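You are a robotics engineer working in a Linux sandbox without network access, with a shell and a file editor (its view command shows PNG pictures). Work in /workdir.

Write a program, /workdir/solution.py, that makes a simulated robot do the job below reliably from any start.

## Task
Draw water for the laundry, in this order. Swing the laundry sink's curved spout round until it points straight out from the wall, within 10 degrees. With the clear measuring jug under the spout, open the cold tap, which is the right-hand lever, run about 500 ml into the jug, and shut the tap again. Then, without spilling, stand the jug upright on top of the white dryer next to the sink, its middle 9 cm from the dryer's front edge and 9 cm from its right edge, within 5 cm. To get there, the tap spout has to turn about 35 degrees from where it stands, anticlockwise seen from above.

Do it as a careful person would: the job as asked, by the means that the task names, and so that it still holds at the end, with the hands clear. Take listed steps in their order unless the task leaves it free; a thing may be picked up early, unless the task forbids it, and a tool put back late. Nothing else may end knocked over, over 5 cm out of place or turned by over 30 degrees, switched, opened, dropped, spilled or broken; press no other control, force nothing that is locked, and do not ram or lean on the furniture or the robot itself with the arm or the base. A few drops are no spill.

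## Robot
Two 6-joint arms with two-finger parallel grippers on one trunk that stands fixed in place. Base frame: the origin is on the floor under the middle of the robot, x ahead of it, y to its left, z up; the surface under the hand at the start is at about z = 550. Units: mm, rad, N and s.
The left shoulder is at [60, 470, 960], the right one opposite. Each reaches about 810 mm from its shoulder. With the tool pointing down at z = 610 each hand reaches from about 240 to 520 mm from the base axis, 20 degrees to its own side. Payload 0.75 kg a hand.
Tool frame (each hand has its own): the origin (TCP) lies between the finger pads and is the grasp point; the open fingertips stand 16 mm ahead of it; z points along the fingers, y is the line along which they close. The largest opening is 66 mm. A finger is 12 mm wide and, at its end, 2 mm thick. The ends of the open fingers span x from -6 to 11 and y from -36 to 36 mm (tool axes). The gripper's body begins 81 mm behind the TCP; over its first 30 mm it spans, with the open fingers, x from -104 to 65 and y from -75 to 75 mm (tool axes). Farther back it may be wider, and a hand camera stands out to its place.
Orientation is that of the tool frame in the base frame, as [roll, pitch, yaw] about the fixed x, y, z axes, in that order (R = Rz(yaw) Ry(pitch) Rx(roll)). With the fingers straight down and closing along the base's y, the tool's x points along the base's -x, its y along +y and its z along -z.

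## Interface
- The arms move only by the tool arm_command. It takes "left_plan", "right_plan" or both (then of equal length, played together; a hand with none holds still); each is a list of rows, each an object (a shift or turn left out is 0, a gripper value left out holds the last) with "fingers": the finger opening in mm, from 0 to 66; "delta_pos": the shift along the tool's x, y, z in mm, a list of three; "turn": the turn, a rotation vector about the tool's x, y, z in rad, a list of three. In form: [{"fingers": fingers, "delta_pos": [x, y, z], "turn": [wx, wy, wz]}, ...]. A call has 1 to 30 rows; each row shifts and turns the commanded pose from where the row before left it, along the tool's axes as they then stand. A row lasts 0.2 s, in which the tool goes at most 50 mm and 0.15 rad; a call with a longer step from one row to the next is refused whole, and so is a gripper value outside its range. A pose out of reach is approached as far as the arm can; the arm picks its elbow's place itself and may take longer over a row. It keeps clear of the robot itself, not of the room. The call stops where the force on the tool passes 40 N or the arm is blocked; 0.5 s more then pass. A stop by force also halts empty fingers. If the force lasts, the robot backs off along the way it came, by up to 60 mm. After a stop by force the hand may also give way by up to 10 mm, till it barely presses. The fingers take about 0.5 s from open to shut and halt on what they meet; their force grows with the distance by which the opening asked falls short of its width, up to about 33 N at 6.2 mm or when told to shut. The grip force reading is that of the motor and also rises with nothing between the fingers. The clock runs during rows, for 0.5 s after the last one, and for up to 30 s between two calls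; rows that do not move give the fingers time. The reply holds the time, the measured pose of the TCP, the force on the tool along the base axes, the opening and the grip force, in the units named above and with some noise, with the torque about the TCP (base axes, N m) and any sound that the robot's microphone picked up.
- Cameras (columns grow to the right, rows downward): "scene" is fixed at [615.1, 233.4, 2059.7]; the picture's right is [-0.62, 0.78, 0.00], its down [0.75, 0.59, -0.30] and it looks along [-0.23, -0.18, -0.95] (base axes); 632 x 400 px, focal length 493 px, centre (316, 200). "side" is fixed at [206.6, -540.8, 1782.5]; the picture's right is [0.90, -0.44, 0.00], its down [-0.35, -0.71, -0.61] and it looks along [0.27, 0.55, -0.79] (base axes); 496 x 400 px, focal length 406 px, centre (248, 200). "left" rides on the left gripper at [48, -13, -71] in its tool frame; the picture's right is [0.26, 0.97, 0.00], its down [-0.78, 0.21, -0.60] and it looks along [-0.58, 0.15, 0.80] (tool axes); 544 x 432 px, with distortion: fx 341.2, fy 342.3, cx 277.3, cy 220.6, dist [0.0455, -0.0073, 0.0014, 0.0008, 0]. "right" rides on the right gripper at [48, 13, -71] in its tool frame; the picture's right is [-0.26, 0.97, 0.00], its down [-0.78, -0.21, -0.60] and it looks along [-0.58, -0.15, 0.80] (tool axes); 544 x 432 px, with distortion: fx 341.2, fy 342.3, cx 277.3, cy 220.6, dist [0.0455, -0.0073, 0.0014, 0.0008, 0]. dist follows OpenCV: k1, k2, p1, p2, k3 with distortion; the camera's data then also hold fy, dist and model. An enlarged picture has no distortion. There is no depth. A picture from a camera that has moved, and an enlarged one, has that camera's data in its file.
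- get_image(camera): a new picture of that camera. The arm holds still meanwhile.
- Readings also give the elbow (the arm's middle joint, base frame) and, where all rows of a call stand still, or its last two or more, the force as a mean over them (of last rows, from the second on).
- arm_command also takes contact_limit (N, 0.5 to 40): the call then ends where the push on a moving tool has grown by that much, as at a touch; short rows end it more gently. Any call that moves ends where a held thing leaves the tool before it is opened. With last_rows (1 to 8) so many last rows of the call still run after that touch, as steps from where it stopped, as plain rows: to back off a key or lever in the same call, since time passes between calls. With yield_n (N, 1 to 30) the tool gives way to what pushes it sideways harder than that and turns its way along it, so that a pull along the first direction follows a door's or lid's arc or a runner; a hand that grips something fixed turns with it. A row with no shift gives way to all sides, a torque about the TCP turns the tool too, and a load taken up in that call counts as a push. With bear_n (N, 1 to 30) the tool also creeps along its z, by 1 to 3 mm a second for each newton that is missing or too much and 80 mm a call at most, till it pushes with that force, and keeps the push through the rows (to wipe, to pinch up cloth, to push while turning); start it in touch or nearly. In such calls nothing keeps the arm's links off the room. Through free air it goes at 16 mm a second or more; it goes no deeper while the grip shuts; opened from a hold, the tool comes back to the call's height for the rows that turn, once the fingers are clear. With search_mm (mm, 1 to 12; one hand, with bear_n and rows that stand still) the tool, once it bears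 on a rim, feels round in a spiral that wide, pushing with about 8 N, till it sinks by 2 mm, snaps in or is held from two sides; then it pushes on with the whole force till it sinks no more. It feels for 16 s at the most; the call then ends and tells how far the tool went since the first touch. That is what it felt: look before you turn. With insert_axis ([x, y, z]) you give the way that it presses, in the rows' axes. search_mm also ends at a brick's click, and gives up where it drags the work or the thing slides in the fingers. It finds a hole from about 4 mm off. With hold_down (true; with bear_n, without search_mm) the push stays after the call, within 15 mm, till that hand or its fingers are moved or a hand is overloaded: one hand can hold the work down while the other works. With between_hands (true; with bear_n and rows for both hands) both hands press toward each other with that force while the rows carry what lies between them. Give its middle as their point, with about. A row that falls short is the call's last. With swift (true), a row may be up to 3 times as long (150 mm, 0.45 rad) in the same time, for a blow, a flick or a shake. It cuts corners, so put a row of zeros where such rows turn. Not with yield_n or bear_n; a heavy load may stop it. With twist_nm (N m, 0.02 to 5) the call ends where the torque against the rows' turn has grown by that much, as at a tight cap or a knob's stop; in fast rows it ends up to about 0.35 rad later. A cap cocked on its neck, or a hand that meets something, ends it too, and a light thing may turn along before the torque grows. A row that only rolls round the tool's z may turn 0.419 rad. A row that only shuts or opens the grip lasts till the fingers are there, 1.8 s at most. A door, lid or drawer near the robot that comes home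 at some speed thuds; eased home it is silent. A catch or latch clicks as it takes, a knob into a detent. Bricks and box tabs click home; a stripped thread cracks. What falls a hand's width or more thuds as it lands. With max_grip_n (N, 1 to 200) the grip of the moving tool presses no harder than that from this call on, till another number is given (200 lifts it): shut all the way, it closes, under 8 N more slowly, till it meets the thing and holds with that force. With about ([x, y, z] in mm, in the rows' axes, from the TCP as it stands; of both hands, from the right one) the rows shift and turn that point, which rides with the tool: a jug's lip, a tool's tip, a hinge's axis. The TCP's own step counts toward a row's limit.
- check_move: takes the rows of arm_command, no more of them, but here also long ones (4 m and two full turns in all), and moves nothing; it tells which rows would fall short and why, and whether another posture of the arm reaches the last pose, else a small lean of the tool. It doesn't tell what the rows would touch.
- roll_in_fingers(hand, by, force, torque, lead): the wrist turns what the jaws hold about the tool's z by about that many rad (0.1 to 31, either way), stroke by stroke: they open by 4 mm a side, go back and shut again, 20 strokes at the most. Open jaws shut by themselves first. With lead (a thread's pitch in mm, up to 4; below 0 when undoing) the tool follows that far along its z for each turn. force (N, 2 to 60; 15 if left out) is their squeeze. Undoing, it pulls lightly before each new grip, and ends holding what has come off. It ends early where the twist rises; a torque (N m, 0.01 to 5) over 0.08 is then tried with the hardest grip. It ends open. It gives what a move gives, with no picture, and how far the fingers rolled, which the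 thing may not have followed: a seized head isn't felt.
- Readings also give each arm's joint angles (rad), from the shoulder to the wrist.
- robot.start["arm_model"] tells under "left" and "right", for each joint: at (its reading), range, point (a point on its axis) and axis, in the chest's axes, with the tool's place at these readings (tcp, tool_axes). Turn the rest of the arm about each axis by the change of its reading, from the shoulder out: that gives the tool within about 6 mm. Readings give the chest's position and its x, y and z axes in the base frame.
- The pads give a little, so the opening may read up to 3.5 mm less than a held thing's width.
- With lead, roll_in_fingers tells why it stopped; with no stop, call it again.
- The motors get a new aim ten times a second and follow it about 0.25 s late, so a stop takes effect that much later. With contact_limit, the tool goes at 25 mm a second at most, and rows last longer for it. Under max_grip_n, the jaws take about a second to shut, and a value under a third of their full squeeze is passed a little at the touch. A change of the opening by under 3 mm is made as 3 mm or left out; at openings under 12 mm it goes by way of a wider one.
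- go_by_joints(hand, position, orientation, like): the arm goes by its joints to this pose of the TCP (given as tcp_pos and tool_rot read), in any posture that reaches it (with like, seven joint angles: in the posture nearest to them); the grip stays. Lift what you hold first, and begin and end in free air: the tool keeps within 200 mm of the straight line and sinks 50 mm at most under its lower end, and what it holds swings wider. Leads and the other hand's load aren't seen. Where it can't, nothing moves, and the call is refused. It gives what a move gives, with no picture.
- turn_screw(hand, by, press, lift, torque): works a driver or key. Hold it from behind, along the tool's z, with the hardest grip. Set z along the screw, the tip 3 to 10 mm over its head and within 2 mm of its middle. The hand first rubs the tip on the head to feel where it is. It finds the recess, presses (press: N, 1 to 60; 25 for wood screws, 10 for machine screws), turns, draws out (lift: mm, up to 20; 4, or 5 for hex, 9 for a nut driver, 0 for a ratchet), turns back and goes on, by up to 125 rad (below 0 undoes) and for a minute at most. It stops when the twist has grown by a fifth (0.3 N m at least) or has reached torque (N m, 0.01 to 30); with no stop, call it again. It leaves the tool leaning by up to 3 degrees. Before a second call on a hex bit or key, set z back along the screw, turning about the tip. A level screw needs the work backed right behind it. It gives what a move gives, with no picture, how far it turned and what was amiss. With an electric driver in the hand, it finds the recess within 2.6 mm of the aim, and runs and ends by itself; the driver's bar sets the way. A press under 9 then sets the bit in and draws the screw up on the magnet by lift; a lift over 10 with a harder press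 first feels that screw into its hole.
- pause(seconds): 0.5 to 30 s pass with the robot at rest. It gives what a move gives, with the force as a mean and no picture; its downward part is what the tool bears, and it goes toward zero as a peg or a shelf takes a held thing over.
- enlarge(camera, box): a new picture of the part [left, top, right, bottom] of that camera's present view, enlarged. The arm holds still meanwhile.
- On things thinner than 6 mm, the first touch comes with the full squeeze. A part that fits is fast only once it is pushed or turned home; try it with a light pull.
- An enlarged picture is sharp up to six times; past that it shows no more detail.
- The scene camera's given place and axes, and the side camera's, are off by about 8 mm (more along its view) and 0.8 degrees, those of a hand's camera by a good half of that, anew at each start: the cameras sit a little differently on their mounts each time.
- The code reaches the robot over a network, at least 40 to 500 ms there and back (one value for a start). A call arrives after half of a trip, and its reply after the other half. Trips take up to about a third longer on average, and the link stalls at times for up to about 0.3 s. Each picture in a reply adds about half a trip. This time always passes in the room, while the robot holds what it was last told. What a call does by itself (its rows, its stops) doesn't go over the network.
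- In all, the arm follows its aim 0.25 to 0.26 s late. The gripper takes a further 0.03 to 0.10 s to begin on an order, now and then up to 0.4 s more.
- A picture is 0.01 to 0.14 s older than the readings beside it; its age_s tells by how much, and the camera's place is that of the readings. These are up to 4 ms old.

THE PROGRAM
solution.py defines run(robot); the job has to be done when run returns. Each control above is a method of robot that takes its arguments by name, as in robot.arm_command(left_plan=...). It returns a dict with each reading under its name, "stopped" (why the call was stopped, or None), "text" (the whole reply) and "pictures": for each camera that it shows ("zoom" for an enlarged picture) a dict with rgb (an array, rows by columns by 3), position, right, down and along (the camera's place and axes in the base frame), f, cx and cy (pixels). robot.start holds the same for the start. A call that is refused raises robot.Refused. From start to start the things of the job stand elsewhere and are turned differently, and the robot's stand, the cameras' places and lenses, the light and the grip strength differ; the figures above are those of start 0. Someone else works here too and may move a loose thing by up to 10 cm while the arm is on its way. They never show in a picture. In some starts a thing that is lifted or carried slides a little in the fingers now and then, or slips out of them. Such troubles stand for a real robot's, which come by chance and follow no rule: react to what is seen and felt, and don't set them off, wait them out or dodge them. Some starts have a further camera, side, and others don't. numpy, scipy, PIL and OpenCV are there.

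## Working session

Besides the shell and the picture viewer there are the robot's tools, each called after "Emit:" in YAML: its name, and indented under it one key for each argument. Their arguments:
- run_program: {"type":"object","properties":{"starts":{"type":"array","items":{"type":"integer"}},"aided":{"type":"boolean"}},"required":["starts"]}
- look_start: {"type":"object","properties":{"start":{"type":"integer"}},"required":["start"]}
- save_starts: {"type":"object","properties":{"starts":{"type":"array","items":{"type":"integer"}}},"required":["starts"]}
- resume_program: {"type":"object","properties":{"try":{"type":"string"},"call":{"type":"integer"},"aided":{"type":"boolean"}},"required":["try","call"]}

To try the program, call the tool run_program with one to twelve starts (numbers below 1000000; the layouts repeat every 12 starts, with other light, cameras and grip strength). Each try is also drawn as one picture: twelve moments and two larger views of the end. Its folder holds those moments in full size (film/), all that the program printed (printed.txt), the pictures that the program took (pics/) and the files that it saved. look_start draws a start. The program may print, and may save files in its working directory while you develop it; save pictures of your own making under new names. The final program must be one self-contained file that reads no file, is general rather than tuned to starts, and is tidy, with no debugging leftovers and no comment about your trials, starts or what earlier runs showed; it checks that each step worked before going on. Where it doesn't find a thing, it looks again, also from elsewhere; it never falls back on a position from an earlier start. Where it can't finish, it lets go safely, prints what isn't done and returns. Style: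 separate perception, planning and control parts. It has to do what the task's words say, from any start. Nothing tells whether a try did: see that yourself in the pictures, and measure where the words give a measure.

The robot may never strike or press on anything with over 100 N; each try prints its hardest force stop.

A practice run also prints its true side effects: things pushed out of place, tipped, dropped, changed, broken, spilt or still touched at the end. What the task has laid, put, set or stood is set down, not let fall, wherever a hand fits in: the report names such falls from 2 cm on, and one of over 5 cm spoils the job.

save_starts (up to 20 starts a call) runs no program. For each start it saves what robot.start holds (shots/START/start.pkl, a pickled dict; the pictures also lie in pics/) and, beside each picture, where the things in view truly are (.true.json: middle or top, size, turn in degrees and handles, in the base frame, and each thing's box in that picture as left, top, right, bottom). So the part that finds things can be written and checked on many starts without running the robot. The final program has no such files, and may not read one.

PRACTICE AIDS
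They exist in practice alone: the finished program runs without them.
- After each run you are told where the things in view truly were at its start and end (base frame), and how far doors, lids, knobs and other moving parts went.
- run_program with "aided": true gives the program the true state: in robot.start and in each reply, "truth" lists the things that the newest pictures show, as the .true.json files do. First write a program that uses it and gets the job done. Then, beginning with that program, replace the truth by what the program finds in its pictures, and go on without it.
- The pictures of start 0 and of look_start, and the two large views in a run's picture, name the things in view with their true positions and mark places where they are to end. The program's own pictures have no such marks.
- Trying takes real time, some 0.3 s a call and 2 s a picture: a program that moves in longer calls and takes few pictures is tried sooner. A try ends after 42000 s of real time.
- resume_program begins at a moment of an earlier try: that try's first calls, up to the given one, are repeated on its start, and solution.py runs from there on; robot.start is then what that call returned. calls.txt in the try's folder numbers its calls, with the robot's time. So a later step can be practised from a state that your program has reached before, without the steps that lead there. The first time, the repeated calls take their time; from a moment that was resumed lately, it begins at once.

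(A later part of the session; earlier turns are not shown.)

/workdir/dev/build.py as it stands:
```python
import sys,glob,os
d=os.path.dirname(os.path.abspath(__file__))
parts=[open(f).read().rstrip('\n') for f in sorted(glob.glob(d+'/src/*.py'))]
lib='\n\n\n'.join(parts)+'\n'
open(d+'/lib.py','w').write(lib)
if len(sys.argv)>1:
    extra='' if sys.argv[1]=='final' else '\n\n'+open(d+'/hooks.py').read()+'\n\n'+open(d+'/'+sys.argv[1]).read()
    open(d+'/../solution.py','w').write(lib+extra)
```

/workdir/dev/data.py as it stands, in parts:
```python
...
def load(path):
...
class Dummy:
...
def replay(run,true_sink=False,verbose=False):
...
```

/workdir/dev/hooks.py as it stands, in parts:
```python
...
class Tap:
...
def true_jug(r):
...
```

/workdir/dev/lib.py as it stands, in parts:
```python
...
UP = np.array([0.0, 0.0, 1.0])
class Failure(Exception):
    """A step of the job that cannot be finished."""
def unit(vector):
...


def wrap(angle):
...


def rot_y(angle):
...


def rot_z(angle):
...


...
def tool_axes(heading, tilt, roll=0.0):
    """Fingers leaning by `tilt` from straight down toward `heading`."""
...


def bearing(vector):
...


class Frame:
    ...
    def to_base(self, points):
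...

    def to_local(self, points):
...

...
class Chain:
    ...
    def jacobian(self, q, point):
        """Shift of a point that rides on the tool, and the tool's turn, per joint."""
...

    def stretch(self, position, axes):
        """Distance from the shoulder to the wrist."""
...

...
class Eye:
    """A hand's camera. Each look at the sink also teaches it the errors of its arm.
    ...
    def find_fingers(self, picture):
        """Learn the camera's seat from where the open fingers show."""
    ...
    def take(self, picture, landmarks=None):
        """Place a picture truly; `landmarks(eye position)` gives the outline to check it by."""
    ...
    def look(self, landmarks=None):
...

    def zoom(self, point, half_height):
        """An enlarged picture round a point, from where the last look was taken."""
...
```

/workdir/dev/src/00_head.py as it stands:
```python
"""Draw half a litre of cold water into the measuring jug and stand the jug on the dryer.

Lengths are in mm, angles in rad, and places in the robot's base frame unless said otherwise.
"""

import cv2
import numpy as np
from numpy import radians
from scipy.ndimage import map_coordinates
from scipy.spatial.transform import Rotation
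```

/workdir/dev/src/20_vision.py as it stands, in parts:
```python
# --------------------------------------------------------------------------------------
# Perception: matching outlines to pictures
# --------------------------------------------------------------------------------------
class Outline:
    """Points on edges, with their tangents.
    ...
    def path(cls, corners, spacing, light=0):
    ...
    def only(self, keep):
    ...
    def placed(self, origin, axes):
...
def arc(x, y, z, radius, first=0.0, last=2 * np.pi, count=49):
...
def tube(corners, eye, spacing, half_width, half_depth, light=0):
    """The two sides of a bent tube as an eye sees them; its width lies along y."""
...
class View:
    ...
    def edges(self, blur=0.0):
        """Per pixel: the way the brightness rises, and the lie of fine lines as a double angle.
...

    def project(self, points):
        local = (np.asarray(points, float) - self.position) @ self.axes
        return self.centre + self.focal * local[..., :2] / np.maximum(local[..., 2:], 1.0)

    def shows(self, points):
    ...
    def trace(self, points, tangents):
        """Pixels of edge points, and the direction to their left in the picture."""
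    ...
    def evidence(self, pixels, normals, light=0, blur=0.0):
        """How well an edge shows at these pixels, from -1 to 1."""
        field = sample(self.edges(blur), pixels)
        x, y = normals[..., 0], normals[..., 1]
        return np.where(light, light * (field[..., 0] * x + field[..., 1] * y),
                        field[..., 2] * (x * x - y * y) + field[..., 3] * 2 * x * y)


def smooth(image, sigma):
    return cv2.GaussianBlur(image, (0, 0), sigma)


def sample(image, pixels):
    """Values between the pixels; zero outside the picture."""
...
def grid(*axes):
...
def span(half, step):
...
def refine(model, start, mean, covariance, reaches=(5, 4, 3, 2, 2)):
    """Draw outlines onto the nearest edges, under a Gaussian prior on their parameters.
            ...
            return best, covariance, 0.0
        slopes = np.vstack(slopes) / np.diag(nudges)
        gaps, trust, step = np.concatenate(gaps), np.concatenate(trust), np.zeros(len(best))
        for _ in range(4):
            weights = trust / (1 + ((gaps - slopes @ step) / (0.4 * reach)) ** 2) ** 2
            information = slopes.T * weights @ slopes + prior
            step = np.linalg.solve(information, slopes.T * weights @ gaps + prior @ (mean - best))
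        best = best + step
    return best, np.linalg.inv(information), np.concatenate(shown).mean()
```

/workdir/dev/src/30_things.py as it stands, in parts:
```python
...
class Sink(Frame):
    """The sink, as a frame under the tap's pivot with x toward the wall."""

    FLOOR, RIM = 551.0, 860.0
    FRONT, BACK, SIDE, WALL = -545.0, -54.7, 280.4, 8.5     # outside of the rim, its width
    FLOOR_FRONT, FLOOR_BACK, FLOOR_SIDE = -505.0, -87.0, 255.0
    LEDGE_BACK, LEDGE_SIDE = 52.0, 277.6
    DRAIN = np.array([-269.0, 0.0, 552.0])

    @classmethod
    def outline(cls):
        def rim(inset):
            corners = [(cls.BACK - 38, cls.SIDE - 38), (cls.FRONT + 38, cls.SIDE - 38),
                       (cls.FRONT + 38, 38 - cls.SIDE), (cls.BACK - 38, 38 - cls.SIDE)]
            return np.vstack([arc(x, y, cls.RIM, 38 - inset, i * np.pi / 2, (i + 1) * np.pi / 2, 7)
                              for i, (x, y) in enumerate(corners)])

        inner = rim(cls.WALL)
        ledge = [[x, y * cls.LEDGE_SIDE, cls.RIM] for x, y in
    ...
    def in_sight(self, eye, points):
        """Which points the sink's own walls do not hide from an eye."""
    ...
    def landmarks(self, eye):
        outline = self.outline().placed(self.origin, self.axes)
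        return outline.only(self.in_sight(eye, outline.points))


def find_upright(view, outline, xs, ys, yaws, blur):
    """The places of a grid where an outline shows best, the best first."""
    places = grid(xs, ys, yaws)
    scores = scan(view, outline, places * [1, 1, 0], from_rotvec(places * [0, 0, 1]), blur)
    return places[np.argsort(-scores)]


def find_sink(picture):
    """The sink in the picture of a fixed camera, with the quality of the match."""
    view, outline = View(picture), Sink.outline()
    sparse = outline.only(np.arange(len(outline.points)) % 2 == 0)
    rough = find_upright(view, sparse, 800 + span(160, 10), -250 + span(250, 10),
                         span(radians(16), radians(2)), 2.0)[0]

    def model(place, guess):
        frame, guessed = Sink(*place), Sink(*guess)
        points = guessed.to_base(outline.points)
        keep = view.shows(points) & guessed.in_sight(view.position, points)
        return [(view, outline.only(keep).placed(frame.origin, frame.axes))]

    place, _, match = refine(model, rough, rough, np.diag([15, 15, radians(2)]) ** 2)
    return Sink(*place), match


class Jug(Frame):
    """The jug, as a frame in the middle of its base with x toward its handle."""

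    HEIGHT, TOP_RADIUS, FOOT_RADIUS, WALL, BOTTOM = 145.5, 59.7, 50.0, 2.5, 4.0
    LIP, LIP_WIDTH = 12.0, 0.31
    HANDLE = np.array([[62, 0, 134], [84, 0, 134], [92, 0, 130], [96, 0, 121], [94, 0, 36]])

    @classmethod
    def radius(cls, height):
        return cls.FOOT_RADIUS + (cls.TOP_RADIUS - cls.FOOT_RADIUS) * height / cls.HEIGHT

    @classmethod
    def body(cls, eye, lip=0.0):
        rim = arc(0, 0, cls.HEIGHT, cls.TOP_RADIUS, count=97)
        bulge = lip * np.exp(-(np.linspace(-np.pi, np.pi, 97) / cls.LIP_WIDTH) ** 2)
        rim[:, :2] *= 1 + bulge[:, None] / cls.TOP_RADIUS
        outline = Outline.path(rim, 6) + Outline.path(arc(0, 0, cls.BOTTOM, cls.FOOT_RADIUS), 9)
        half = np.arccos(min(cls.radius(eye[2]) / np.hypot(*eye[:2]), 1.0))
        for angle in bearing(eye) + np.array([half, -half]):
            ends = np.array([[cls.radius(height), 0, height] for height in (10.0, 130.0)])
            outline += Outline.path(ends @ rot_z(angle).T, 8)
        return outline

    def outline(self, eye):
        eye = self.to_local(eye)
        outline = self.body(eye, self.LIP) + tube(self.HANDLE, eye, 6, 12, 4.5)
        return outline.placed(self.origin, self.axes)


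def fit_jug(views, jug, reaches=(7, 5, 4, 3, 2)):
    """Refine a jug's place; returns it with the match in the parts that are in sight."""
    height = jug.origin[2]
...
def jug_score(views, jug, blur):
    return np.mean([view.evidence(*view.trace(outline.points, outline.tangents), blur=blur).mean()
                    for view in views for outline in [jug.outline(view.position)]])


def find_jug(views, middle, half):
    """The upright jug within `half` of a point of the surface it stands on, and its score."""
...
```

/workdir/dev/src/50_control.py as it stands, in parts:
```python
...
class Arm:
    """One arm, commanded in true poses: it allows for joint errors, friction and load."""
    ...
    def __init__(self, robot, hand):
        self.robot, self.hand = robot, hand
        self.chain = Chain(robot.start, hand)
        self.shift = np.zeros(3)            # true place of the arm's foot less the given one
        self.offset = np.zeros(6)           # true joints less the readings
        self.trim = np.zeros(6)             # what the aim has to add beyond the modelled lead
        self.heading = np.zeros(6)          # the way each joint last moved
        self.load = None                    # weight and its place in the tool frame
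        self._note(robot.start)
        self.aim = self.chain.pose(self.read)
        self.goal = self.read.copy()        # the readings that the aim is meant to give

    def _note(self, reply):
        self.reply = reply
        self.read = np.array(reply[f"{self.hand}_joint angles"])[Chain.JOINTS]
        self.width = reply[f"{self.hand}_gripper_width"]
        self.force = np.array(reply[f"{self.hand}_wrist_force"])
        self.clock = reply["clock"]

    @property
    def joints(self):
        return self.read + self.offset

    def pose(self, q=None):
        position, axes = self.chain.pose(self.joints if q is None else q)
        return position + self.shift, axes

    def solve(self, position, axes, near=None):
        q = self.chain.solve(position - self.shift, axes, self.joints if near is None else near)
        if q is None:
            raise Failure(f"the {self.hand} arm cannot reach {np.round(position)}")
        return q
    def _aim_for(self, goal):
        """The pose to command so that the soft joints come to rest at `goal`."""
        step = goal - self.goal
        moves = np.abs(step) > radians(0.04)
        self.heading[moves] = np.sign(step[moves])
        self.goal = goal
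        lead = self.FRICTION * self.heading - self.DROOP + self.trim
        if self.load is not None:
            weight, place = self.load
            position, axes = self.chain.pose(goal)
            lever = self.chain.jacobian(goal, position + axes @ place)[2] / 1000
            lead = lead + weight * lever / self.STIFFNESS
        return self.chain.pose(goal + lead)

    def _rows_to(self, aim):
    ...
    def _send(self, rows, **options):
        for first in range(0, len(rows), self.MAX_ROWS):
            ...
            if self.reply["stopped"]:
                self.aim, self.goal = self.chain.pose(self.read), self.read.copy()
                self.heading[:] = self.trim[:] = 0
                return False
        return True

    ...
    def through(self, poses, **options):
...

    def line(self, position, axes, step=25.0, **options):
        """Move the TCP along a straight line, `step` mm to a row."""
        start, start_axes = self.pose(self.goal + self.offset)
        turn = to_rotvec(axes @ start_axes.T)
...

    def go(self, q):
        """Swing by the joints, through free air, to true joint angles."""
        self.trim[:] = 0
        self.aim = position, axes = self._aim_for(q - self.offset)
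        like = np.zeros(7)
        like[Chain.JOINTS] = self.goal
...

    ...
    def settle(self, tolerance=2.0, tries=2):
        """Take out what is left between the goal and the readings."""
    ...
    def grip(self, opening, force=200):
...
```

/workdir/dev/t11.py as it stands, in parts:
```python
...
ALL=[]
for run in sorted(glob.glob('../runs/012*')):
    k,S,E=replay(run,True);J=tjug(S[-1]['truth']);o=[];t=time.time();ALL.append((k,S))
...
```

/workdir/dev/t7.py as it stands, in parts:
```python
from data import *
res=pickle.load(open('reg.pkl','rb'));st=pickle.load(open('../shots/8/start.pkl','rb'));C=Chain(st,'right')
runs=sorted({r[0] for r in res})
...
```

View /workdir/dev/m.png

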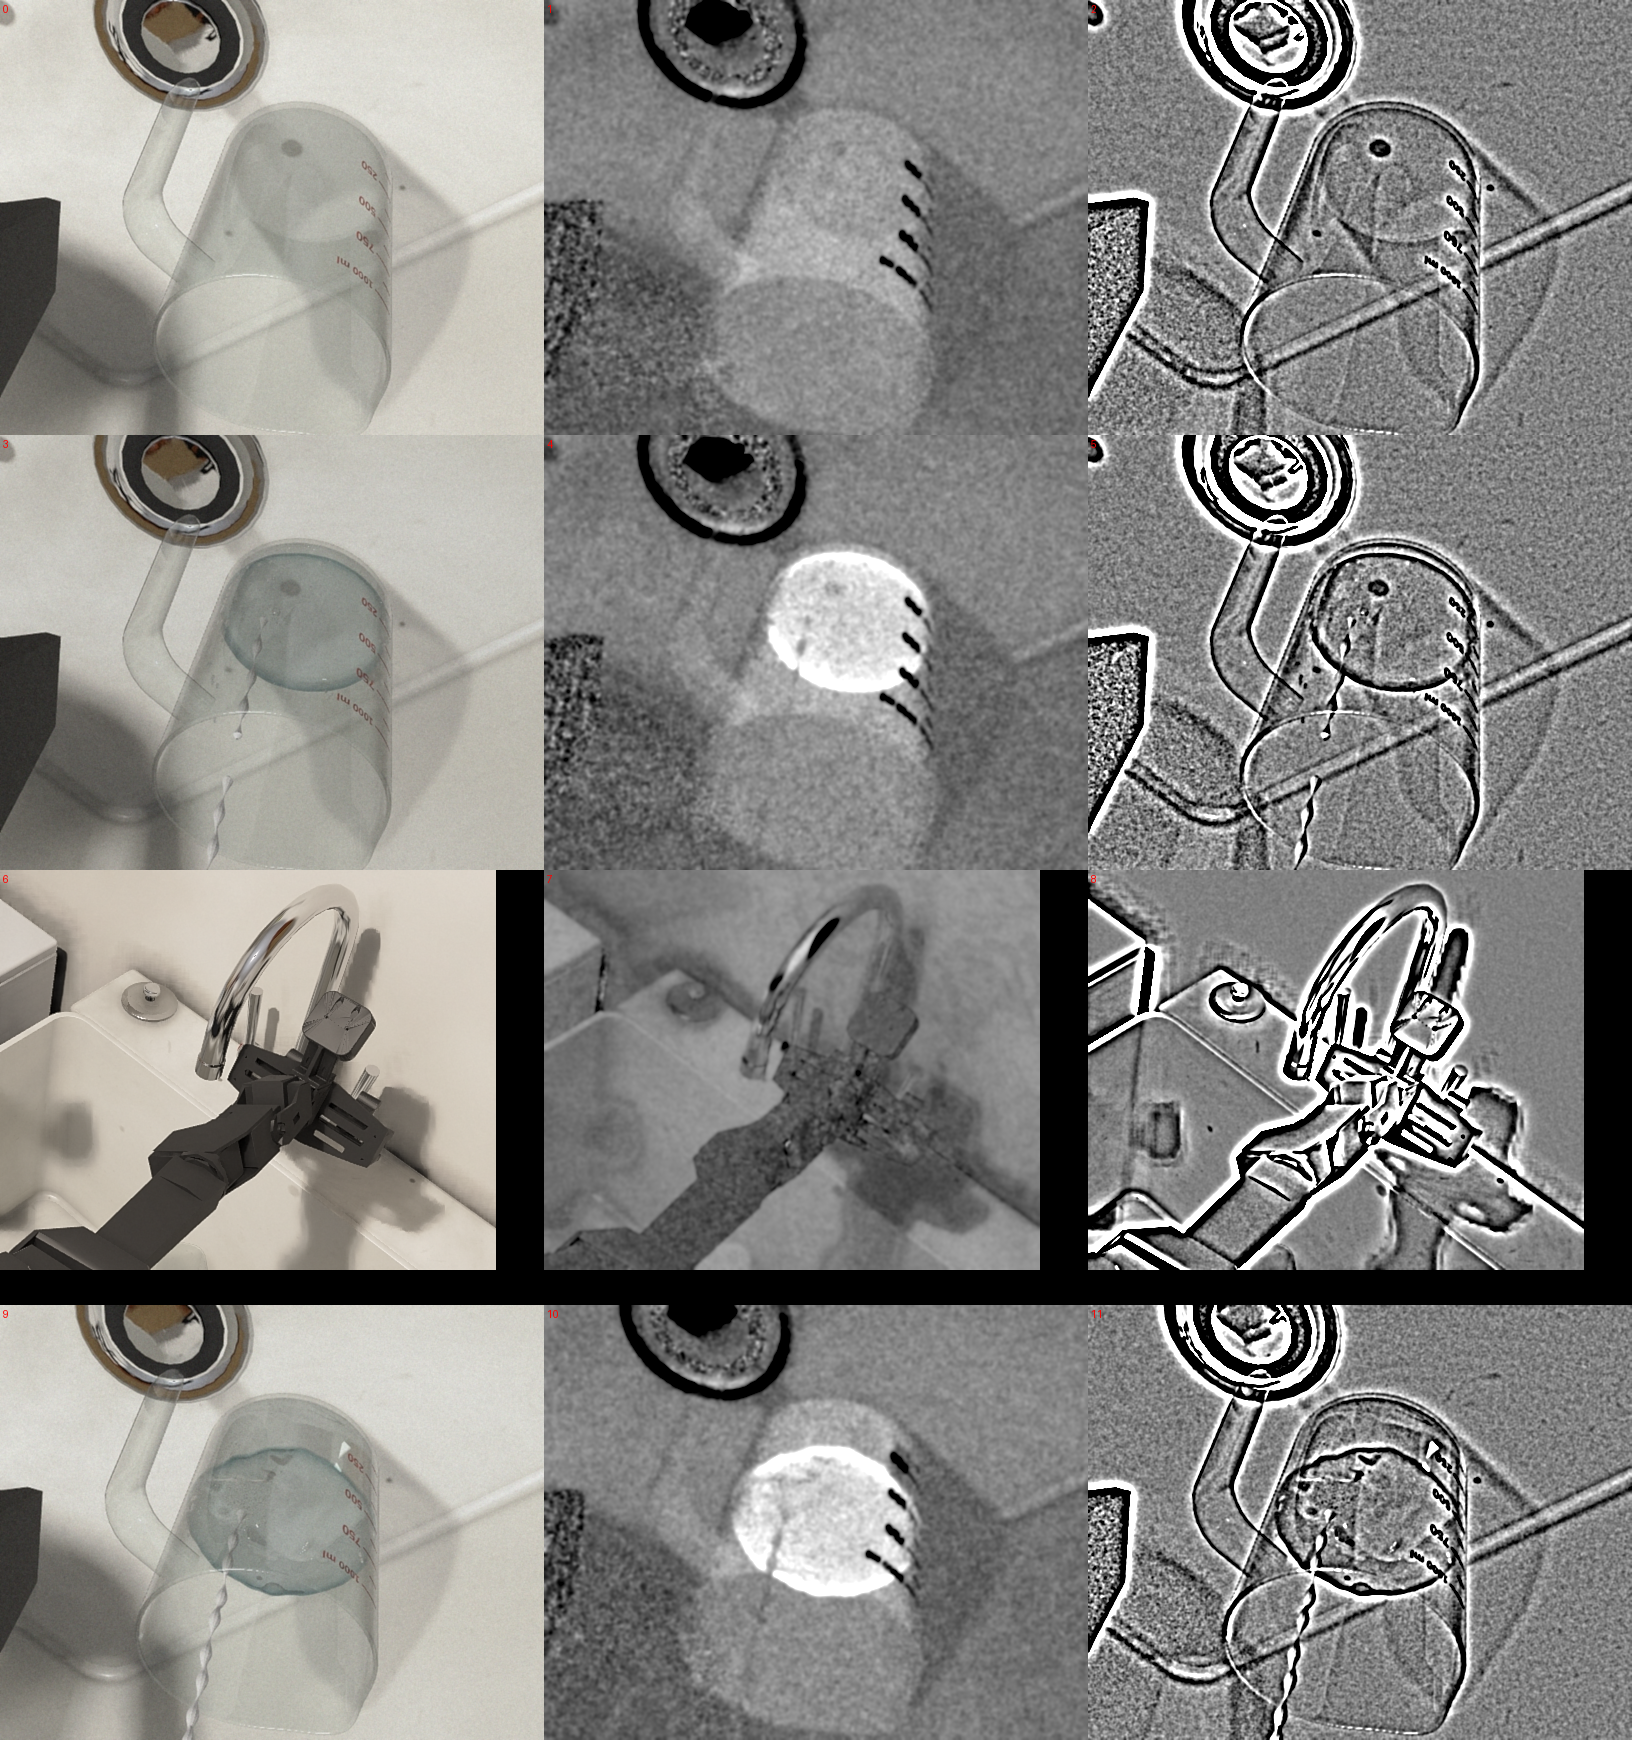

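```bash
cd /workdir/dev; python3 - <<'E'
s=open('src/20_vision.py').read()
s=s.replace('''    def project(self, points):''','''    def hide(self, polygon):
        """Leave out what lies within a polygon of the room."""
        self.free = cv2.fillPoly(self.free.copy(), [np.round(self.project(polygon)).astype(np.int32)], 0)
        self._edges = {}
        return self

    def project(self, points):''')
s=s.replace('''def smooth(image''','''    def score(self, outline, blur=0.0):
        return self.evidence(*self.trace(outline.points, outline.tangents), outline.light, blur).mean()


def smooth(image''').replace('''2 * x * y)


    def score''','''2 * x * y)

    def score''')
s=s.replace("return best, np.linalg.inv(information), np.concatenate(shown).mean()","shown = np.concatenate(shown)\n    return best, np.linalg.inv(information), shown.sum() / (len(shown) + 8)")
open('src/20_vision.py','w').write(s)
s=open('src/30_things.py').read()
s=s.replace('''    DRAIN = np.array([-269.0, 0.0, 552.0])
''','''    DRAIN = np.array([-269.0, 0.0, 552.0])
    SPOUT_REACH, SPOUT_KNEE, OUTLET = 190.0, 1114.0, 1061.0
    LEVER_HUB, LEVER_LENGTH = 910.0, 87.0
''')
s=s.replace('''        return outline.only(self.in_sight(eye, outline.points))
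''','''        return outline.only(self.in_sight(eye, outline.points))

    def drain_disc(self):
        return self.to_base(arc(*self.DRAIN, 47))

    def clearance(self, points):
        """The least gap between points and the sink's inner walls."""
        x, y, z = self.to_local(points).T
        front, back, side = (np.interp(z, [self.FLOOR, self.RIM], limits) for limits in (
            (self.FLOOR_FRONT, self.FRONT + self.WALL), (self.FLOOR_BACK, self.BACK - self.WALL),
            (self.FLOOR_SIDE, self.SIDE - self.WALL)))
        return np.min([x - front, back - x, side - np.abs(y)])

    def spout_point(self, angle, height):
        """On the line through the outlet; the angle is 0 when the spout points straight out."""
        return self.to_base(rot_z(angle) @ [-self.SPOUT_REACH, 0, height])

    def spout_angle_at(self, point):
        return bearing(-self.to_local(point))

    def spout_outline(self, eye, angle):
        bend = self.SPOUT_REACH / 2
        arch = arc(-bend, self.SPOUT_KNEE, 0, bend, 0.6, np.pi, 20)[:, [0, 2, 1]]
        axes = self.axes @ rot_z(angle)
        return tube(np.vstack([arch, [-self.SPOUT_REACH, 0, self.OUTLET]]),
                    (eye - self.origin) @ axes, 8, 10.5, 10.5).placed(self.origin, axes)

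    def lever_point(self, angle, radius):
        """On the cold lever, which is shut at angle 0 and opens away from the wall."""
        return self.to_base([-radius * np.sin(angle), -60.7 - 0.184 * radius,
                             self.LEVER_HUB + radius * np.cos(angle)])

    def lever_angle_at(self, point):
        x, _, z = self.to_local(point)
        return np.arctan2(-x, z - self.LEVER_HUB)

    def lever_outline(self, eye, angle):
        ends = [self.lever_point(angle, radius) for radius in (25, self.LEVER_LENGTH - 2)]
        return tube(ends, eye, 3, 5, 5)


def find_angle(view, outline_at, angles, blur):
    """The angle at which a turning part shows best, and how well."""
    scores = [view.score(outline_at(view.position, angle), blur) for angle in angles]
    return angles[np.argmax(scores)], max(scores)
''')
s=s.replace('''[94, 0, 36]])
''','''[94, 0, 36]])
    SCALE = np.array([5.5, 22.5, 38.1, 53.7, 68.4, 82.5, 96.2, 109.7, 122.5])   # every 125 ml
''')
s=s.replace('''tube(self.HANDLE, eye, 6, 12, 4.5)
        return outline.placed(self.origin, self.axes)
''','''tube(self.HANDLE, eye, 6, 12, 4.5)
        for index, height in enumerate(self.SCALE[1:]):
            end = radians(-94 if index % 2 else -102)
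            outline += Outline.path(arc(0, 0, height, self.radius(height), radians(-111), end, 4), 4)
        return outline.placed(self.origin, self.axes)
''')
s=s.replace('''    return np.mean([view.evidence(*view.trace(outline.points, outline.tangents), blur=blur).mean()
                    for view in views for outline in [jug.outline(view.position)]])''','''    return np.mean([view.score(jug.outline(view.position), blur) for view in views])''')
s+='''

def water_in(view, jug):
    """Millilitres in the jug, from the blue-green disc of the water's surface; 0 if none shows."""
    red, green, _ = np.moveaxis(np.log(smooth(view.rgb.astype(np.float32), 1.2) + 4), 2, 0)
    heights = np.arange(Jug.BOTTOM, Jug.HEIGHT - 5, 0.5)

    def tint(margin):
        rings = [arc(0, 0, height, Jug.radius(height) - Jug.WALL + margin) for height in heights]
        return sample(green - red, view.project(jug.to_base(rings)))

    contrast = np.clip(tint(-3) - tint(3), -0.05, 0.05).mean(axis=1)
    if contrast.max() < 0.015:
        return 0.0
    return np.interp(heights[contrast.argmax()], Jug.SCALE, 125 * np.arange(len(Jug.SCALE)))


class Dryer(Frame):
    """The dryer, as a frame in the front right corner of its top."""

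    TOP = 850.0
    EDGES = Outline.path([[0, 420, 0], [0, 10, 0]], 10, 1) + Outline.path([[10, 0, 0], [480, 0, 0]], 10, 1)

    def outline(self):
        return self.EDGES.placed(self.origin, self.axes)


def find_dryer(views, sink):
    """The dryer to the left of the sink, with the quality of the match."""
    corners = sink.to_base(grid(Sink.FRONT + span(100, 2.5), Sink.SIDE + 140 + span(110, 2.5), [Dryer.TOP]))
    best = max((scores.max(), *corners[scores.argmax(), :2], yaw)
               for yaw in sink.yaw + span(radians(6), radians(0.75))
               for scores in [sum(view.evidence(*view.trace(
                   Dryer(0, 0, yaw).outline().points + corners[:, None], Dryer(0, 0, yaw).outline().tangents),
                   1, 1.0).mean(axis=1) for view in views)])
    rough = np.array(best[1:])

    def model(place, guess):
        return [(view, Dryer(*place, Dryer.TOP).outline().only(
            view.shows(Dryer(*guess, Dryer.TOP).outline().points))) for view in views]

    place, _, match = refine(model, rough, rough, np.diag([4, 4, radians(1)]) ** 2, (3, 2, 2))
    return Dryer(*place, Dryer.TOP), match


def clutter(view, spots, radius):
    """For each spot of a plain top, the share of the disc round it that shows texture or edges."""
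    detail = np.abs(smooth(view.grey, 1.0) - smooth(view.grey, 2.0))
    disc = grid(span(radius, 3.0), span(radius, 3.0), [0.0])
    disc = disc[np.linalg.norm(disc, axis=1) < radius]
    return (sample(detail, view.project(spots[:, None] + disc)) > 0.012).mean(axis=1)
'''
open('src/30_things.py','w').write(s)
E
cat > src/45_planning.py <<'E'
# --------------------------------------------------------------------------------------
# Planning
# --------------------------------------------------------------------------------------

HAND_BOX = np.vstack([grid([-104, 65], [-75, 75], [-81, -130]), grid([0], [-50, 50], [0])])
EASY_STRETCH, MOST_STRETCH = 550.0, 590.0


def radial_pose(shoulder, toward, distance, height, tilt):
    """A pose in the arm's own vertical plane, `distance` out on the way to a point."""
    heading = bearing(toward - shoulder)
    position = shoulder + distance * rot_z(heading)[:, 0]
    return np.r_[position[:2], height], tool_axes(heading, tilt)


def distance_out(shoulder, point):
    return np.hypot(*(point - shoulder)[:2])


def backed_off(pose, distance):
    position, axes = pose
    return position - distance * axes[:, 2], axes


def raised(pose, height):
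    return pose[0] + height * UP, pose[1]


def held(jug, hold):
    """The tool's pose for a hold that is given in the jug's frame."""
    return jug.to_base(hold[0]), jug.axes @ hold[1]


def watch_pose(shoulder, point, wrist_height, wrist_reach, tilt):
    """For the left camera: over the sink's side, short of the right hand's room."""
    reach = min(np.sqrt(wrist_reach ** 2 - (wrist_height - shoulder[2]) ** 2),
                distance_out(shoulder, point) - 400)
    return backed_off(radial_pose(shoulder, point, reach, wrist_height, tilt), -200)


def spout_pose(sink, angle):
    return sink.spout_point(angle, 1098), tool_axes(sink.yaw + radians(8), radians(65))


def lever_pose(shoulder, sink, angle):
    """From a little to the right, which keeps the hand out of the stream and the wrist bent."""
    heading = bearing(sink.lever_point(0, 74) - shoulder) + radians(14)
    axes = tool_axes(heading, radians(80))
    return backed_off((sink.lever_point(angle, 74), axes), -5)


def rim_hold(angle, side, lean):
    """A pinch on the jug's wall, `angle` round from the handle."""
    height = Jug.HEIGHT - 13
    slope = np.arctan2(Jug.TOP_RADIUS - Jug.FOOT_RADIUS, Jug.HEIGHT)
    axes = rot_z(angle) @ rot_y(slope) @ tool_axes(side * np.pi / 2, lean)
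    return rot_z(angle) @ [Jug.radius(height) - Jug.WALL / 2, 0, height], axes


def handle_hold():
    """Across the handle and down to the wall, which the fingertips prop against the weight."""
    tips = np.array([Jug.radius(82) - 1, 0, 82])
    return backed_off((tips, tool_axes(np.pi, radians(45))), 16)


def jug_way(shoulder, jug, target, turn):
    """Places of the jug as it is moved and turned just over the sink's floor."""
    count = int(max(np.linalg.norm(target.origin - jug.origin) / 15, abs(turn) / radians(7))) + 2
    inward = unit((shoulder - target.origin) * [1, 1, 0]) * 30 * abs(turn) / np.pi
    return [Jug(*(jug.origin + (target.origin - jug.origin) * s + inward * np.sin(np.pi * s))[:2],
                jug.yaw + turn * s, jug.origin[2]) for s in np.linspace(0, 1, count)]


def plan_shift(arm, sink, jug, target):
    """A rim hold and a way to bring the jug to its target, or as far round as the arm can."""
    def cost(hold, way):
        q, worst = None, 0.0
        for pose in [raised(held(way[0], hold), 60)] + [held(place, hold) for place in way]:
            before, q = q, arm.chain.solve(pose[0] - arm.shift, pose[1], q)
            if q is None or q[4] < radians(20) or sink.clearance(HAND_BOX @ pose[1].T + pose[0]) < 12:
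                return np.inf
            if before is not None and np.abs(q - before).max() > 1:
                return np.inf
            worst = max(worst, arm.chain.stretch(pose[0] - arm.shift, pose[1]))
        return np.inf if worst > MOST_STRETCH else max(worst, EASY_STRETCH)

    angles = radians([40, 55, 70, 85, 100, 115, 130])
    choices = grid(np.r_[angles, -angles], [1, -1], radians([0, 10, -10, 20, -20, 30, -30]))
    for share in (1.0, 0.75, 0.5, 0.25, 0.0):
        way = jug_way(arm.shoulder, jug, target, share * wrap(target.yaw - jug.yaw))
        checked = way[:-1:3] + way[-1:]
        costs = [cost(rim_hold(*choice), checked) + 25 * abs(choice[2]) + 5 * abs(abs(choice[0]) - 1.5)
                 for choice in choices]
        if np.isfinite(min(costs)):
            return rim_hold(*choices[np.argmin(costs)]), way
    raise Failure("the jug stands where the hand cannot take it")


def carry_poses(shoulder, waypoints, step):
    """Tool poses that take the jug's base through waypoints, its handle toward the shoulder."""
    run = np.r_[0, np.cumsum(np.linalg.norm(np.diff(waypoints, axis=0), axis=1))]
    count = int(run[-1] / step) + 3
    eased = np.cumsum(np.minimum(np.minimum(np.arange(count), np.arange(count)[::-1]) + 1, 3))
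    places = np.column_stack([np.interp(eased * run[-1] / eased[-1], run, axis)
                              for axis in np.transpose(waypoints)])
    return [held(Jug(x, y, bearing(shoulder - [x, y, z]), z), handle_hold()) for x, y, z in places]


def choose_spot(view, dryer):
    """The asked place on the dryer, or the nearest within its allowance that is well clear."""
    offsets = grid(span(30, 3.0), span(30, 3.0), [0.0])
    offsets = offsets[np.linalg.norm(offsets, axis=1) <= 30]
    spots = dryer.to_base(offsets + [SPOT_FROM_EDGES, SPOT_FROM_EDGES, 0])
    cost = np.linalg.norm(offsets, axis=1) + 3000 * clutter(view, spots, Jug.FOOT_RADIUS + 20)
    return spots[cost.argmin()]
E
python3 - <<'E'
s=open('src/00_head.py').read()
s+='''
VOLUME = 500.0              # ml
SPOT_FROM_EDGES = 90.0      # of the jug's middle, from the dryer's front and right edges
'''
open('src/00_head.py','w').write(s)
s=open('src/50_control.py').read()
s=s.replace('''        self.load = None                    # weight and its place in the tool frame
''','''        self.weight, self.weight_at = 0.0, np.zeros(3)      # the load, placed in the tool frame
        self.borne = 0.0                    # as much of it as the aim allows for so far
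''')
s=s.replace('''        lead = self.FRICTION * self.heading - self.DROOP + self.trim
        if self.load is not None:
            weight, place = self.load
            position, axes = self.chain.pose(goal)
            lever = self.chain.jacobian(goal, position + axes @ place)[2] / 1000
            lead = lead + weight * lever / self.STIFFNESS
        return self.chain.pose(goal + lead)
''','''        self.borne += np.clip(self.weight - self.borne, -1, 1)
        position, axes = self.chain.pose(goal)
        lever = self.chain.jacobian(goal, position + axes @ self.weight_at)[2] / 1000
        return self.chain.pose(goal + self.FRICTION * self.heading - self.DROOP + self.trim
                               + self.borne * lever / self.STIFFNESS)
''')
s=s.replace("self.heading[:] = self.trim[:] = 0\n","self.heading[:] = self.trim[:] = self.borne = 0\n")
s=s.replace('''    def pose(self, q=None):''','''    @property
    def shoulder(self):
        return self.chain.shoulder + self.shift

    def pose(self, q=None):''')
s=s.replace('''    def line(self, position, axes, step=25.0, **options):
        """Move the TCP along a straight line, `step` mm to a row."""
''','''    def line(self, pose, step=25.0, **options):
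        """Move the TCP along a straight line, `step` mm to a row."""
        position, axes = pose
''')
s=s.replace('''    def go(self, q):
        """Swing by the joints, through free air, to true joint angles."""
        self.trim[:] = 0
        self.aim = position, axes = self._aim_for(q - self.offset)
''','''    def go(self, pose):
        """Swing by the joints through free air, to the posture with the least rolled wrist."""
        self.trim[:] = 0
        self.aim = position, axes = self._aim_for(self.solve(*pose, np.zeros(6)) - self.offset)
''')
open('src/50_control.py','w').write(s)
E
cat > src/60_job.py <<'E'
# --------------------------------------------------------------------------------------
# The job
# --------------------------------------------------------------------------------------

class Job:
    LEVER_OPEN = radians(33)
    JUG_WEIGHT = 1.3
    JUG_SEEN = 0.27

    def __init__(self, robot):
        self.robot = robot
        self.arm, self.left = Arm(robot, "right"), Arm(robot, "left")
        self.eye, self.left_eye = Eye(robot, self.arm), Eye(robot, self.left)
        self.homes = {arm: arm.pose() for arm in (self.arm, self.left)}
        self.sink = self.dryer = self.spot = self.jug = self.stream = None
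        self.volume = 0.0

    def note(self, *what):
        pass

    # Poses that several steps share

    def over_sink(self):
        return radial_pose(self.arm.shoulder, self.sink.to_base(Sink.DRAIN), 330, 1130, radians(-5))

    def in_sink(self):
        return radial_pose(self.arm.shoulder, self.sink.to_base(Sink.DRAIN), 385, 860, 0.0)

    def over_dryer(self):
        beside = self.sink.to_base([Sink.FRONT + 60, Sink.SIDE + 130, 0])
        return radial_pose(self.arm.shoulder, beside, 440, 1150, radians(-3))

    # Finding the sink and the dryer

    def survey(self):
        pictures = self.robot.start["pictures"]
        self.eye.find_fingers(pictures["right"])
        self.left_eye.find_fingers(pictures["left"])
        for name in ("scene", "side", "right"):
            if name in pictures:
                sink, match = find_sink(pictures[name])
                if match > 0.25 and self.eye.take(pictures["right"], sink.landmarks).match:
                    self.sink = sink
                    break
        else:
            raise Failure("the sink was not found")
        self.arm.go(self.over_dryer())
        view = self.eye.look(self.sink.landmarks)
        self.dryer, match = find_dryer([view], self.sink)
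        self.spot = choose_spot(view, self.dryer)
        self.note("dryer", self.sink.to_local(self.dryer.origin), match, self.dryer.to_local(self.spot))
        self.arm.go(self.over_sink())
        self.eye.look(self.sink.landmarks)

    # The spout

    def look_at_spout(self, expected):
        self.arm.go(backed_off(spout_pose(self.sink, expected), 200))
        angle, score = find_angle(self.eye.look(), self.sink.spout_outline, span(radians(70), radians(0.5)), 1.5)
        self.note("spout", np.degrees(angle), score)
        return angle

    def lead_round(self, pose_at, angle_at, aim, target, step, tolerance, tries=4):
        """Lead a gripped part round its pivot until the readings show it at the target."""
        for _ in range(tries):
            error = target - angle_at(self.arm.pose()[0])
            self.note("lead", np.degrees([aim, error]))
            if abs(error) < tolerance:
                return True
            count = int(abs(error) / step) + 1
            moved = self.arm.through([pose_at(aim + error * (i + 1) / count) for i in range(count)])
            aim = aim + error if moved else angle_at(self.arm.pose()[0])
        return False

    def swing_spout(self):
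        arm, sink = self.arm, self.sink
        angle = self.look_at_spout(radians(-35))
        for _ in range(3):
            if abs(angle) < radians(4):
                break
            arm.line(backed_off(spout_pose(sink, angle), 70), 35)
            arm.line(backed_off(spout_pose(sink, angle), -4), 18)
            if arm.grip(0, force=15) > 10:
                self.lead_round(lambda a: backed_off(spout_pose(sink, a), -4), sink.spout_angle_at,
                                angle, 0.0, radians(3.5), radians(1.5))
            arm.grip(66)
            arm.line(backed_off(arm.pose(), 100), 30)
            angle = self.look_at_spout(0.0)
        if abs(angle) > radians(7):
            raise Failure("the spout does not point straight out")
        self.stream = sink.spout_point(angle, Sink.FLOOR)
        arm.go(self.over_sink())

    # The empty jug

    def post_left_camera(self):
        self.left_eye.errors[:3] = self.left.shift = self.arm.shift
        for height, reach, tilt in ((1300, 560, 15), (1120, 570, 28)):
            self.left.go(watch_pose(self.left.shoulder, self.stream, height, reach, radians(tilt)))
            self.note("left", self.left_eye.look(self.sink.landmarks).match)

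    def look_for_jug(self, middle, half, eyes):
        views = []
        for eye in eyes:
            eye.look(self.sink.landmarks)
            views.append(eye.zoom(middle + 70 * UP, half + 100).hide(self.sink.drain_disc()))
        jug, score = find_jug(views, middle, half)
        self.note("jug", jug, score)
        return jug if score > self.JUG_SEEN else None

    def locate_jug(self):
        eyes = (self.eye, self.left_eye)
        rough = self.look_for_jug(self.stream, 170, eyes)
        jug = rough and self.look_for_jug(rough.origin, 30, eyes)
        if jug is None:
            raise Failure("the jug was not found")
        return jug

    def still_there(self, jug):
        now = self.look_for_jug(jug.origin, 20, [self.left_eye])
        return (now is not None and np.linalg.norm(now.origin - jug.origin) < 10
                and abs(wrap(now.yaw - jug.yaw)) < radians(15))

    def shift_jug(self, jug, target):
        arm = self.arm
        hold, way = plan_shift(arm, self.sink, jug, target)
        self.note("pinch", hold[0], hold[1][:, 2], len(way))
        arm.go(raised(held(jug, hold), 60))
        if self.still_there(jug) and arm.line(held(jug, hold), 12):
            arm.settle(3.0, 1)
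            arm.grip(0)
            arm.weight = self.JUG_WEIGHT
            arm.through([raised(held(jug, hold), 8)] + [raised(held(place, hold), 16) for place in way])
            self.note("shifted")
            arm.weight = 0.0
            arm.line(raised(held(way[-1], hold), -3), 6)
            self.note("down")
            arm.grip(66)
        arm.line(raised(arm.pose(), 65), 20)
        arm.go(self.in_sink())

    def set_jug_under_spout(self):
        self.post_left_camera()
        target = Jug(*self.stream[:2], bearing(self.arm.shoulder - self.stream), Sink.FLOOR)
        jug = self.locate_jug()
        self.arm.go(self.in_sink())
        for _ in range(6):
            if (np.linalg.norm(jug.origin - target.origin) < 20
                    and abs(wrap(jug.yaw - target.yaw)) < radians(14)):
                self.jug = jug
                return
            self.shift_jug(jug, target)
            jug = self.locate_jug()
        raise Failure("the jug could not be set under the spout")

    # The water

    def lever_seen_at(self):
        view = self.left_eye.zoom(self.sink.lever_point(radians(15), 45), 75)
        angle, score = find_angle(view, self.sink.lever_outline, radians(np.arange(-8, 85, 0.25)), 1.5)
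        self.note("lever", np.degrees(angle), score)
        return angle

    def gauge(self):
        volume = water_in(self.left_eye.zoom(self.jug.origin + 70 * UP, 115), self.jug)
        self.note("water", volume)
        return volume

    def lever_pose(self, angle):
        return lever_pose(self.arm.shoulder, self.sink, angle)

    def fill_jug(self):
        arm, sink = self.arm, self.sink
        arm.go(radial_pose(arm.shoulder, sink.lever_point(0, 74), 400, 1000, radians(20)))
        arm.go(backed_off(self.lever_pose(0), 150))
        self.jug = self.look_for_jug(self.jug.origin, 20, [self.left_eye])
        shut = self.lever_seen_at()
        arm.line(backed_off(self.lever_pose(0), 45), 25, fingers=50)
        arm.line(self.lever_pose(0), 12)
        arm.settle()
        arm.grip(0)
        self.note("gripped")
        self.lead_round(self.lever_pose, sink.lever_angle_at, 0.0, self.LEVER_OPEN, radians(7), radians(3))
        readings = []
        while True:
            volume = self.gauge()
            arm.wait()
            readings.append((arm.clock, volume))
            if len(readings) >= 3:
                times, volumes = np.transpose(readings[-6:])
                rate = np.polyfit(times, volumes, 1)[0]
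                if volume + rate * 2.0 > VOLUME or len(readings) > 60:
                    break
        aim = sink.lever_angle_at(arm.pose(arm.goal + arm.offset)[0])
        self.lead_round(self.lever_pose, sink.lever_angle_at, aim, radians(-2), radians(7), radians(1), 3)
        self.note("closed")
        arm.grip(50)
        arm.line(backed_off(self.lever_pose(0), 150), 25)
        self.lever_seen_at()
        self.volume = self.gauge()
        arm.go(radial_pose(arm.shoulder, sink.lever_point(0, 74), 400, 1000, radians(20)))
        arm.grip(66)

    # The full jug

    def take_jug(self):
        arm, hold = self.arm, handle_hold()
        arm.go(self.in_sink())
        jug = self.locate_jug()
        arm.go(backed_off(held(jug, hold), 75))
        jug = self.look_for_jug(jug.origin, 20, [self.eye, self.left_eye])
        self.left.go(watch_pose(self.left.shoulder, self.stream, 1300, 560, radians(15)))
        self.left.go(self.homes[self.left])
        arm.line(backed_off(held(jug, hold), 12), 15)
        arm.settle()
        arm.line(held(jug, hold), 6)
        self.note("before grip")
        self.eye.look()
        arm.grip(0)
        self.note("handle")
        self.eye.look()
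        self.jug = jug

    def carry_jug(self):
        arm, jug = self.arm, self.jug
        arm.weight = self.JUG_WEIGHT + self.volume * 0.00981
        arm.weight_at = (np.array([0, 0, 45]) - handle_hold()[0]) @ handle_hold()[1]
        arm.through([raised(held(jug, handle_hold()), 3 * i) for i in range(1, 9)])
        self.note("lifted")
        self.eye.look()
        low = jug.origin + 35 * UP
        arm.line(carry_poses(arm.shoulder, [low, low + UP], 10)[0], 8)
        inner = radial_pose(arm.shoulder, jug.origin, 445, 0, 0)[0]
        high = Sink.RIM + 60
        for waypoints in ([low, inner + 720 * UP, inner + high * UP],
                          [inner + high * UP, np.r_[self.spot[:2], high]]):
            arm.through(carry_poses(arm.shoulder, waypoints, 12))
            self.note("carried")
            arm.settle(6, 1)
            self.note("settled")
            self.eye.look()

    def stand_jug(self):
        arm = self.arm
        pose = carry_poses(arm.shoulder, [self.spot + UP, self.spot], 10)[-1]
        for height in range(30, -61, -15):
            arm.line(raised(pose, height), 5)
            self.note("lower", height, arm.pose()[0] - pose[0])
            if arm.pose()[0][2] - pose[0][2] - height > 15:
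                break
        arm.weight, arm.trim[:] = 0.0, 0
        rest = raised(pose, arm.pose()[0][2] - pose[0][2] - 4)
        arm.through([rest] * 7)
        self.note("rest", arm.pose()[0] - pose[0])
        self.eye.look()
        arm.grip(66)
        self.note("released", arm.pose()[0] - pose[0])
        arm.line(backed_off(arm.pose(), 90), 15)
        arm.go(self.over_dryer())
        self.eye.look(self.sink.landmarks)
        jug, score = find_jug([self.eye.zoom(self.spot + 70 * UP, 170)], self.spot, 60)
        self.note("jug", jug, score)
        arm.go(self.over_sink())

    def do(self):
        for step in (self.survey, self.swing_spout, self.set_jug_under_spout, self.fill_jug,
                     self.take_jug, self.carry_jug, self.stand_jug):
            self.note(step.__name__)
            step()
E
cat >> src/50_control.py <<'E'

    def wait(self):
        """Stand still for a moment, which also renews the readings."""
        self._send([{}])
E
cat > x_full.py <<'E'
def run(robot):
    r=Tap(robot); J=Job(r); out=open('notes.txt','w')
    def note(*w):
        A=J.arm; r.tag=w[0]; w=list(w); extra=''
        if w[0]=='jug' and J.sink is not None:
            j=w[1]; w[1]=f'{J.sink.to_local(j.origin)[:2]} yaw {np.degrees(j.yaw-J.sink.yaw):.0f}'
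            if 'measuring jug' in r.truth and 'tap spout' in r.truth:
                t=true_jug(r); extra=f" true {t.origin[:2]-r.truth['tap spout']['pivot'][:2]} yaw {np.degrees(t.yaw):.0f} tilt {r.truth['measuring jug']['tilt']}"
        elif w[0] in('lifted','carried','settled','rest','handle') and 'measuring jug' in r.truth: extra=f" jug {r.truth['measuring jug']['centre']} tilt {r.truth['measuring jug']['tilt']}"
        if w[0]=='lever' or w[0]=='water': extra=f" true {r.truth.get('cold tap',{}).get('now')}"
        s=' '.join(f'{x:.2f}' if isinstance(x,float) else str(x) for x in w)+extra
        if w[0] not in('jug','water','lever','left','dryer','spout','pinch'):
            p=A.pose()[0]; s+=f' | e={p-A.pose(A.goal+A.offset)[0]} F={A.force.round(0)} w={A.width} q={np.degrees(A.read).round(0).astype(int).tolist()}'
        print(f'{A.clock:5.1f} #{r.n-1}',s,file=out,flush=True)
    J.note=note
    try: J.do()
    except Failure as e: print('FAILED',e)
E
python3 build.py x_full.py; cat > t14.py <<'E'
from data import *
import time
st=pickle.load(open('../shots/8/start.pkl','rb'));A=Arm(Dummy(st),'right')
L={0:(589,-48,2),1:(596,-10,1),2:(595,-39,180),3:(573,31,89),4:(571,-38,177),6:(593,6,91),8:(615,0,180),9:(533,22,-3),10:(593,-33,-90)}
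for n,(x,dy,yaw) in L.items():
    y0=-220 if n in(1,3) else -320 if n in(9,10) else -270;k=Sink(797,y0);yaw=radians(yaw);j=Jug(x-13.5*np.cos(yaw),y0+dy-13.5*np.sin(yaw),yaw,551);s=k.spout_point(0,551);T=Jug(*s[:2],bearing(A.shoulder-s),551)
    t=time.time();h,w=plan_shift(A,k,j,T);Q=[np.degrees(A.chain.solve(*held(f,h))).round(0) for f in(w[0],w[-1])]
    print(n,'angle %.0f'%np.degrees(bearing(h[0])),h[1][:,2].round(2).tolist(),'left %.0f'%np.degrees(wrap(T.yaw-w[-1].yaw)),*Q,[round(A.chain.stretch(*held(f,h))) for f in(w[0],w[len(w)//2],w[-1])],'%.1fs'%(time.time()-t))
for y0 in(-220,-270,-320):
    k=Sink(797,y0);print(y0,[np.degrees(A.chain.solve(*backed_off(lever_pose(A.shoulder,k,radians(a)),b))).round(0).astype(int).tolist() for a,b in((0,150),(0,45),(0,0),(35,0))],A.chain.stretch(*lever_pose(A.shoulder,k,0)))
    print('   ',[np.degrees(A.chain.solve(*backed_off(spout_pose(k,radians(a)),b))).round(0).astype(int).tolist() for a,b in((-35,200),(-35,0),(0,0),(0,200))])
for run in sorted(glob.glob('../runs/012*')):
    k,S,E=replay(run);v=S[-1]['view'];t=time.time();D,m=find_dryer([v],k);print(k.to_local(D.origin),np.degrees(D.yaw-k.yaw).round(1),round(m,2),D.to_local(choose_spot(v,D)),'%.1fs'%(time.time()-t))
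E
python3 t14.py
```

```text
0 angle -100 [-0.16, 0.09, -0.98] left 0 [   8.   63.   60.    7.   66. -168.] [28. 68. 50. -8. 54. 22.] [551, 462, 571] 0.1s
1 angle -85 [-0.01, 0.07, -1.0] left -39 [18. 65. 55.  4. 59.  9.] [ 30.  64.  56.  -4.  57. 143.] [562, 506, 560] 0.2s
2 angle 55 [-0.04, -0.05, -1.0] left 0 [11. 57. 72.  4. 48. 44.] [14. 62. 61.  4. 55. 27.] [524, 538, 550] 0.1s
3 angle 55 [-0.04, -0.05, -1.0] left 0 [ 34.  64.  58.  -4.  57. 162.] [19. 67. 51.  4. 60. 27.] [556, 506, 569] 0.1s
4 angle 55 [-0.04, -0.05, -1.0] left 0 [12. 53. 81.  4. 43. 48.] [14. 62. 61.  4. 55. 27.] [498, 520, 550] 0.1s
6 angle 55 [-0.04, -0.05, -1.0] left -0 [ 26.  59.  68.  -4.  51. 153.] [14. 62. 61.  4. 55. 27.] [534, 492, 550] 0.2s
8 angle 40 [-0.05, -0.04, -1.0] left 0 [17. 61. 64.  2. 52. 66.] [15. 59. 67.  3. 51. 43.] [542, 534, 536] 0.1s
9 angle -55 [-0.04, 0.05, -1.0] left 0 [ 13.  56.  75.   5.  51. -22.] [ 22.  59.  67.  -4.  52. 154.] [516, 444, 535] 0.1s
10 angle -55 [-0.04, 0.05, -1.0] left 0 [11. 52. 83.  2. 41. 64.] [ 22.  59.  67.  -4.  52. 154.] [490, 487, 535] 0.1s
-220 [[3, 26, 97, -51, -32, 42], [7, 44, 67, -63, -22, 58], [9, 55, 47, -85, -18, 81], [9, 46, 68, -54, -22, 49]] 576.3752464870555
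    [[54, 4, 84, -56, 52, 65], [40, 36, 52, -46, 41, 53], [31, 15, 85, -53, 27, 60], [47, -16, 106, -53, 45, 62]]
-270 [[-1, 24, 100, -50, -33, 41], [3, 42, 71, -60, -23, 54], [5, 52, 53, -77, -19, 72], [5, 44, 72, -51, -23, 45]] 566.4573883762781
    [[49, -4, 93, -54, 48, 63], [35, 28, 65, -47, 34, 54], [25, 11, 91, -49, 21, 54], [38, -22, 111, -46, 40, 53]]
-320 [[-5, 23, 101, -50, -34, 40], [-1, 41, 73, -58, -24, 51], [1, 51, 56, -72, -19, 68], [1, 43, 74, -50, -24, 44]] 559.7597894759743
    [[43, -10, 100, -51, 42, 59], [30, 22, 75, -46, 28, 53], [19, 7, 96, -39, 16, 42], [28, -28, 115, -34, 34, 38]]
[-546.1  378.   850. ] -0.2 0.65 [90. 90.  0.] 2.2s
[-546.2  375.3  850. ] 0.3 0.71 [87. 90.  0.] 1.8s
[-554.9  379.3  850. ] -0.5 0.7 [90. 90.  0.] 1.6s
[-553.2  378.8  850. ] -0.2 0.63 [90. 90.  0.] 1.6s
[-553.3  377.5  850. ] -0.1 0.65 [90. 90.  0.] 1.4s
[-553.7  377.   850. ] 0.1 0.65 [90. 90.  0.] 1.8s
```

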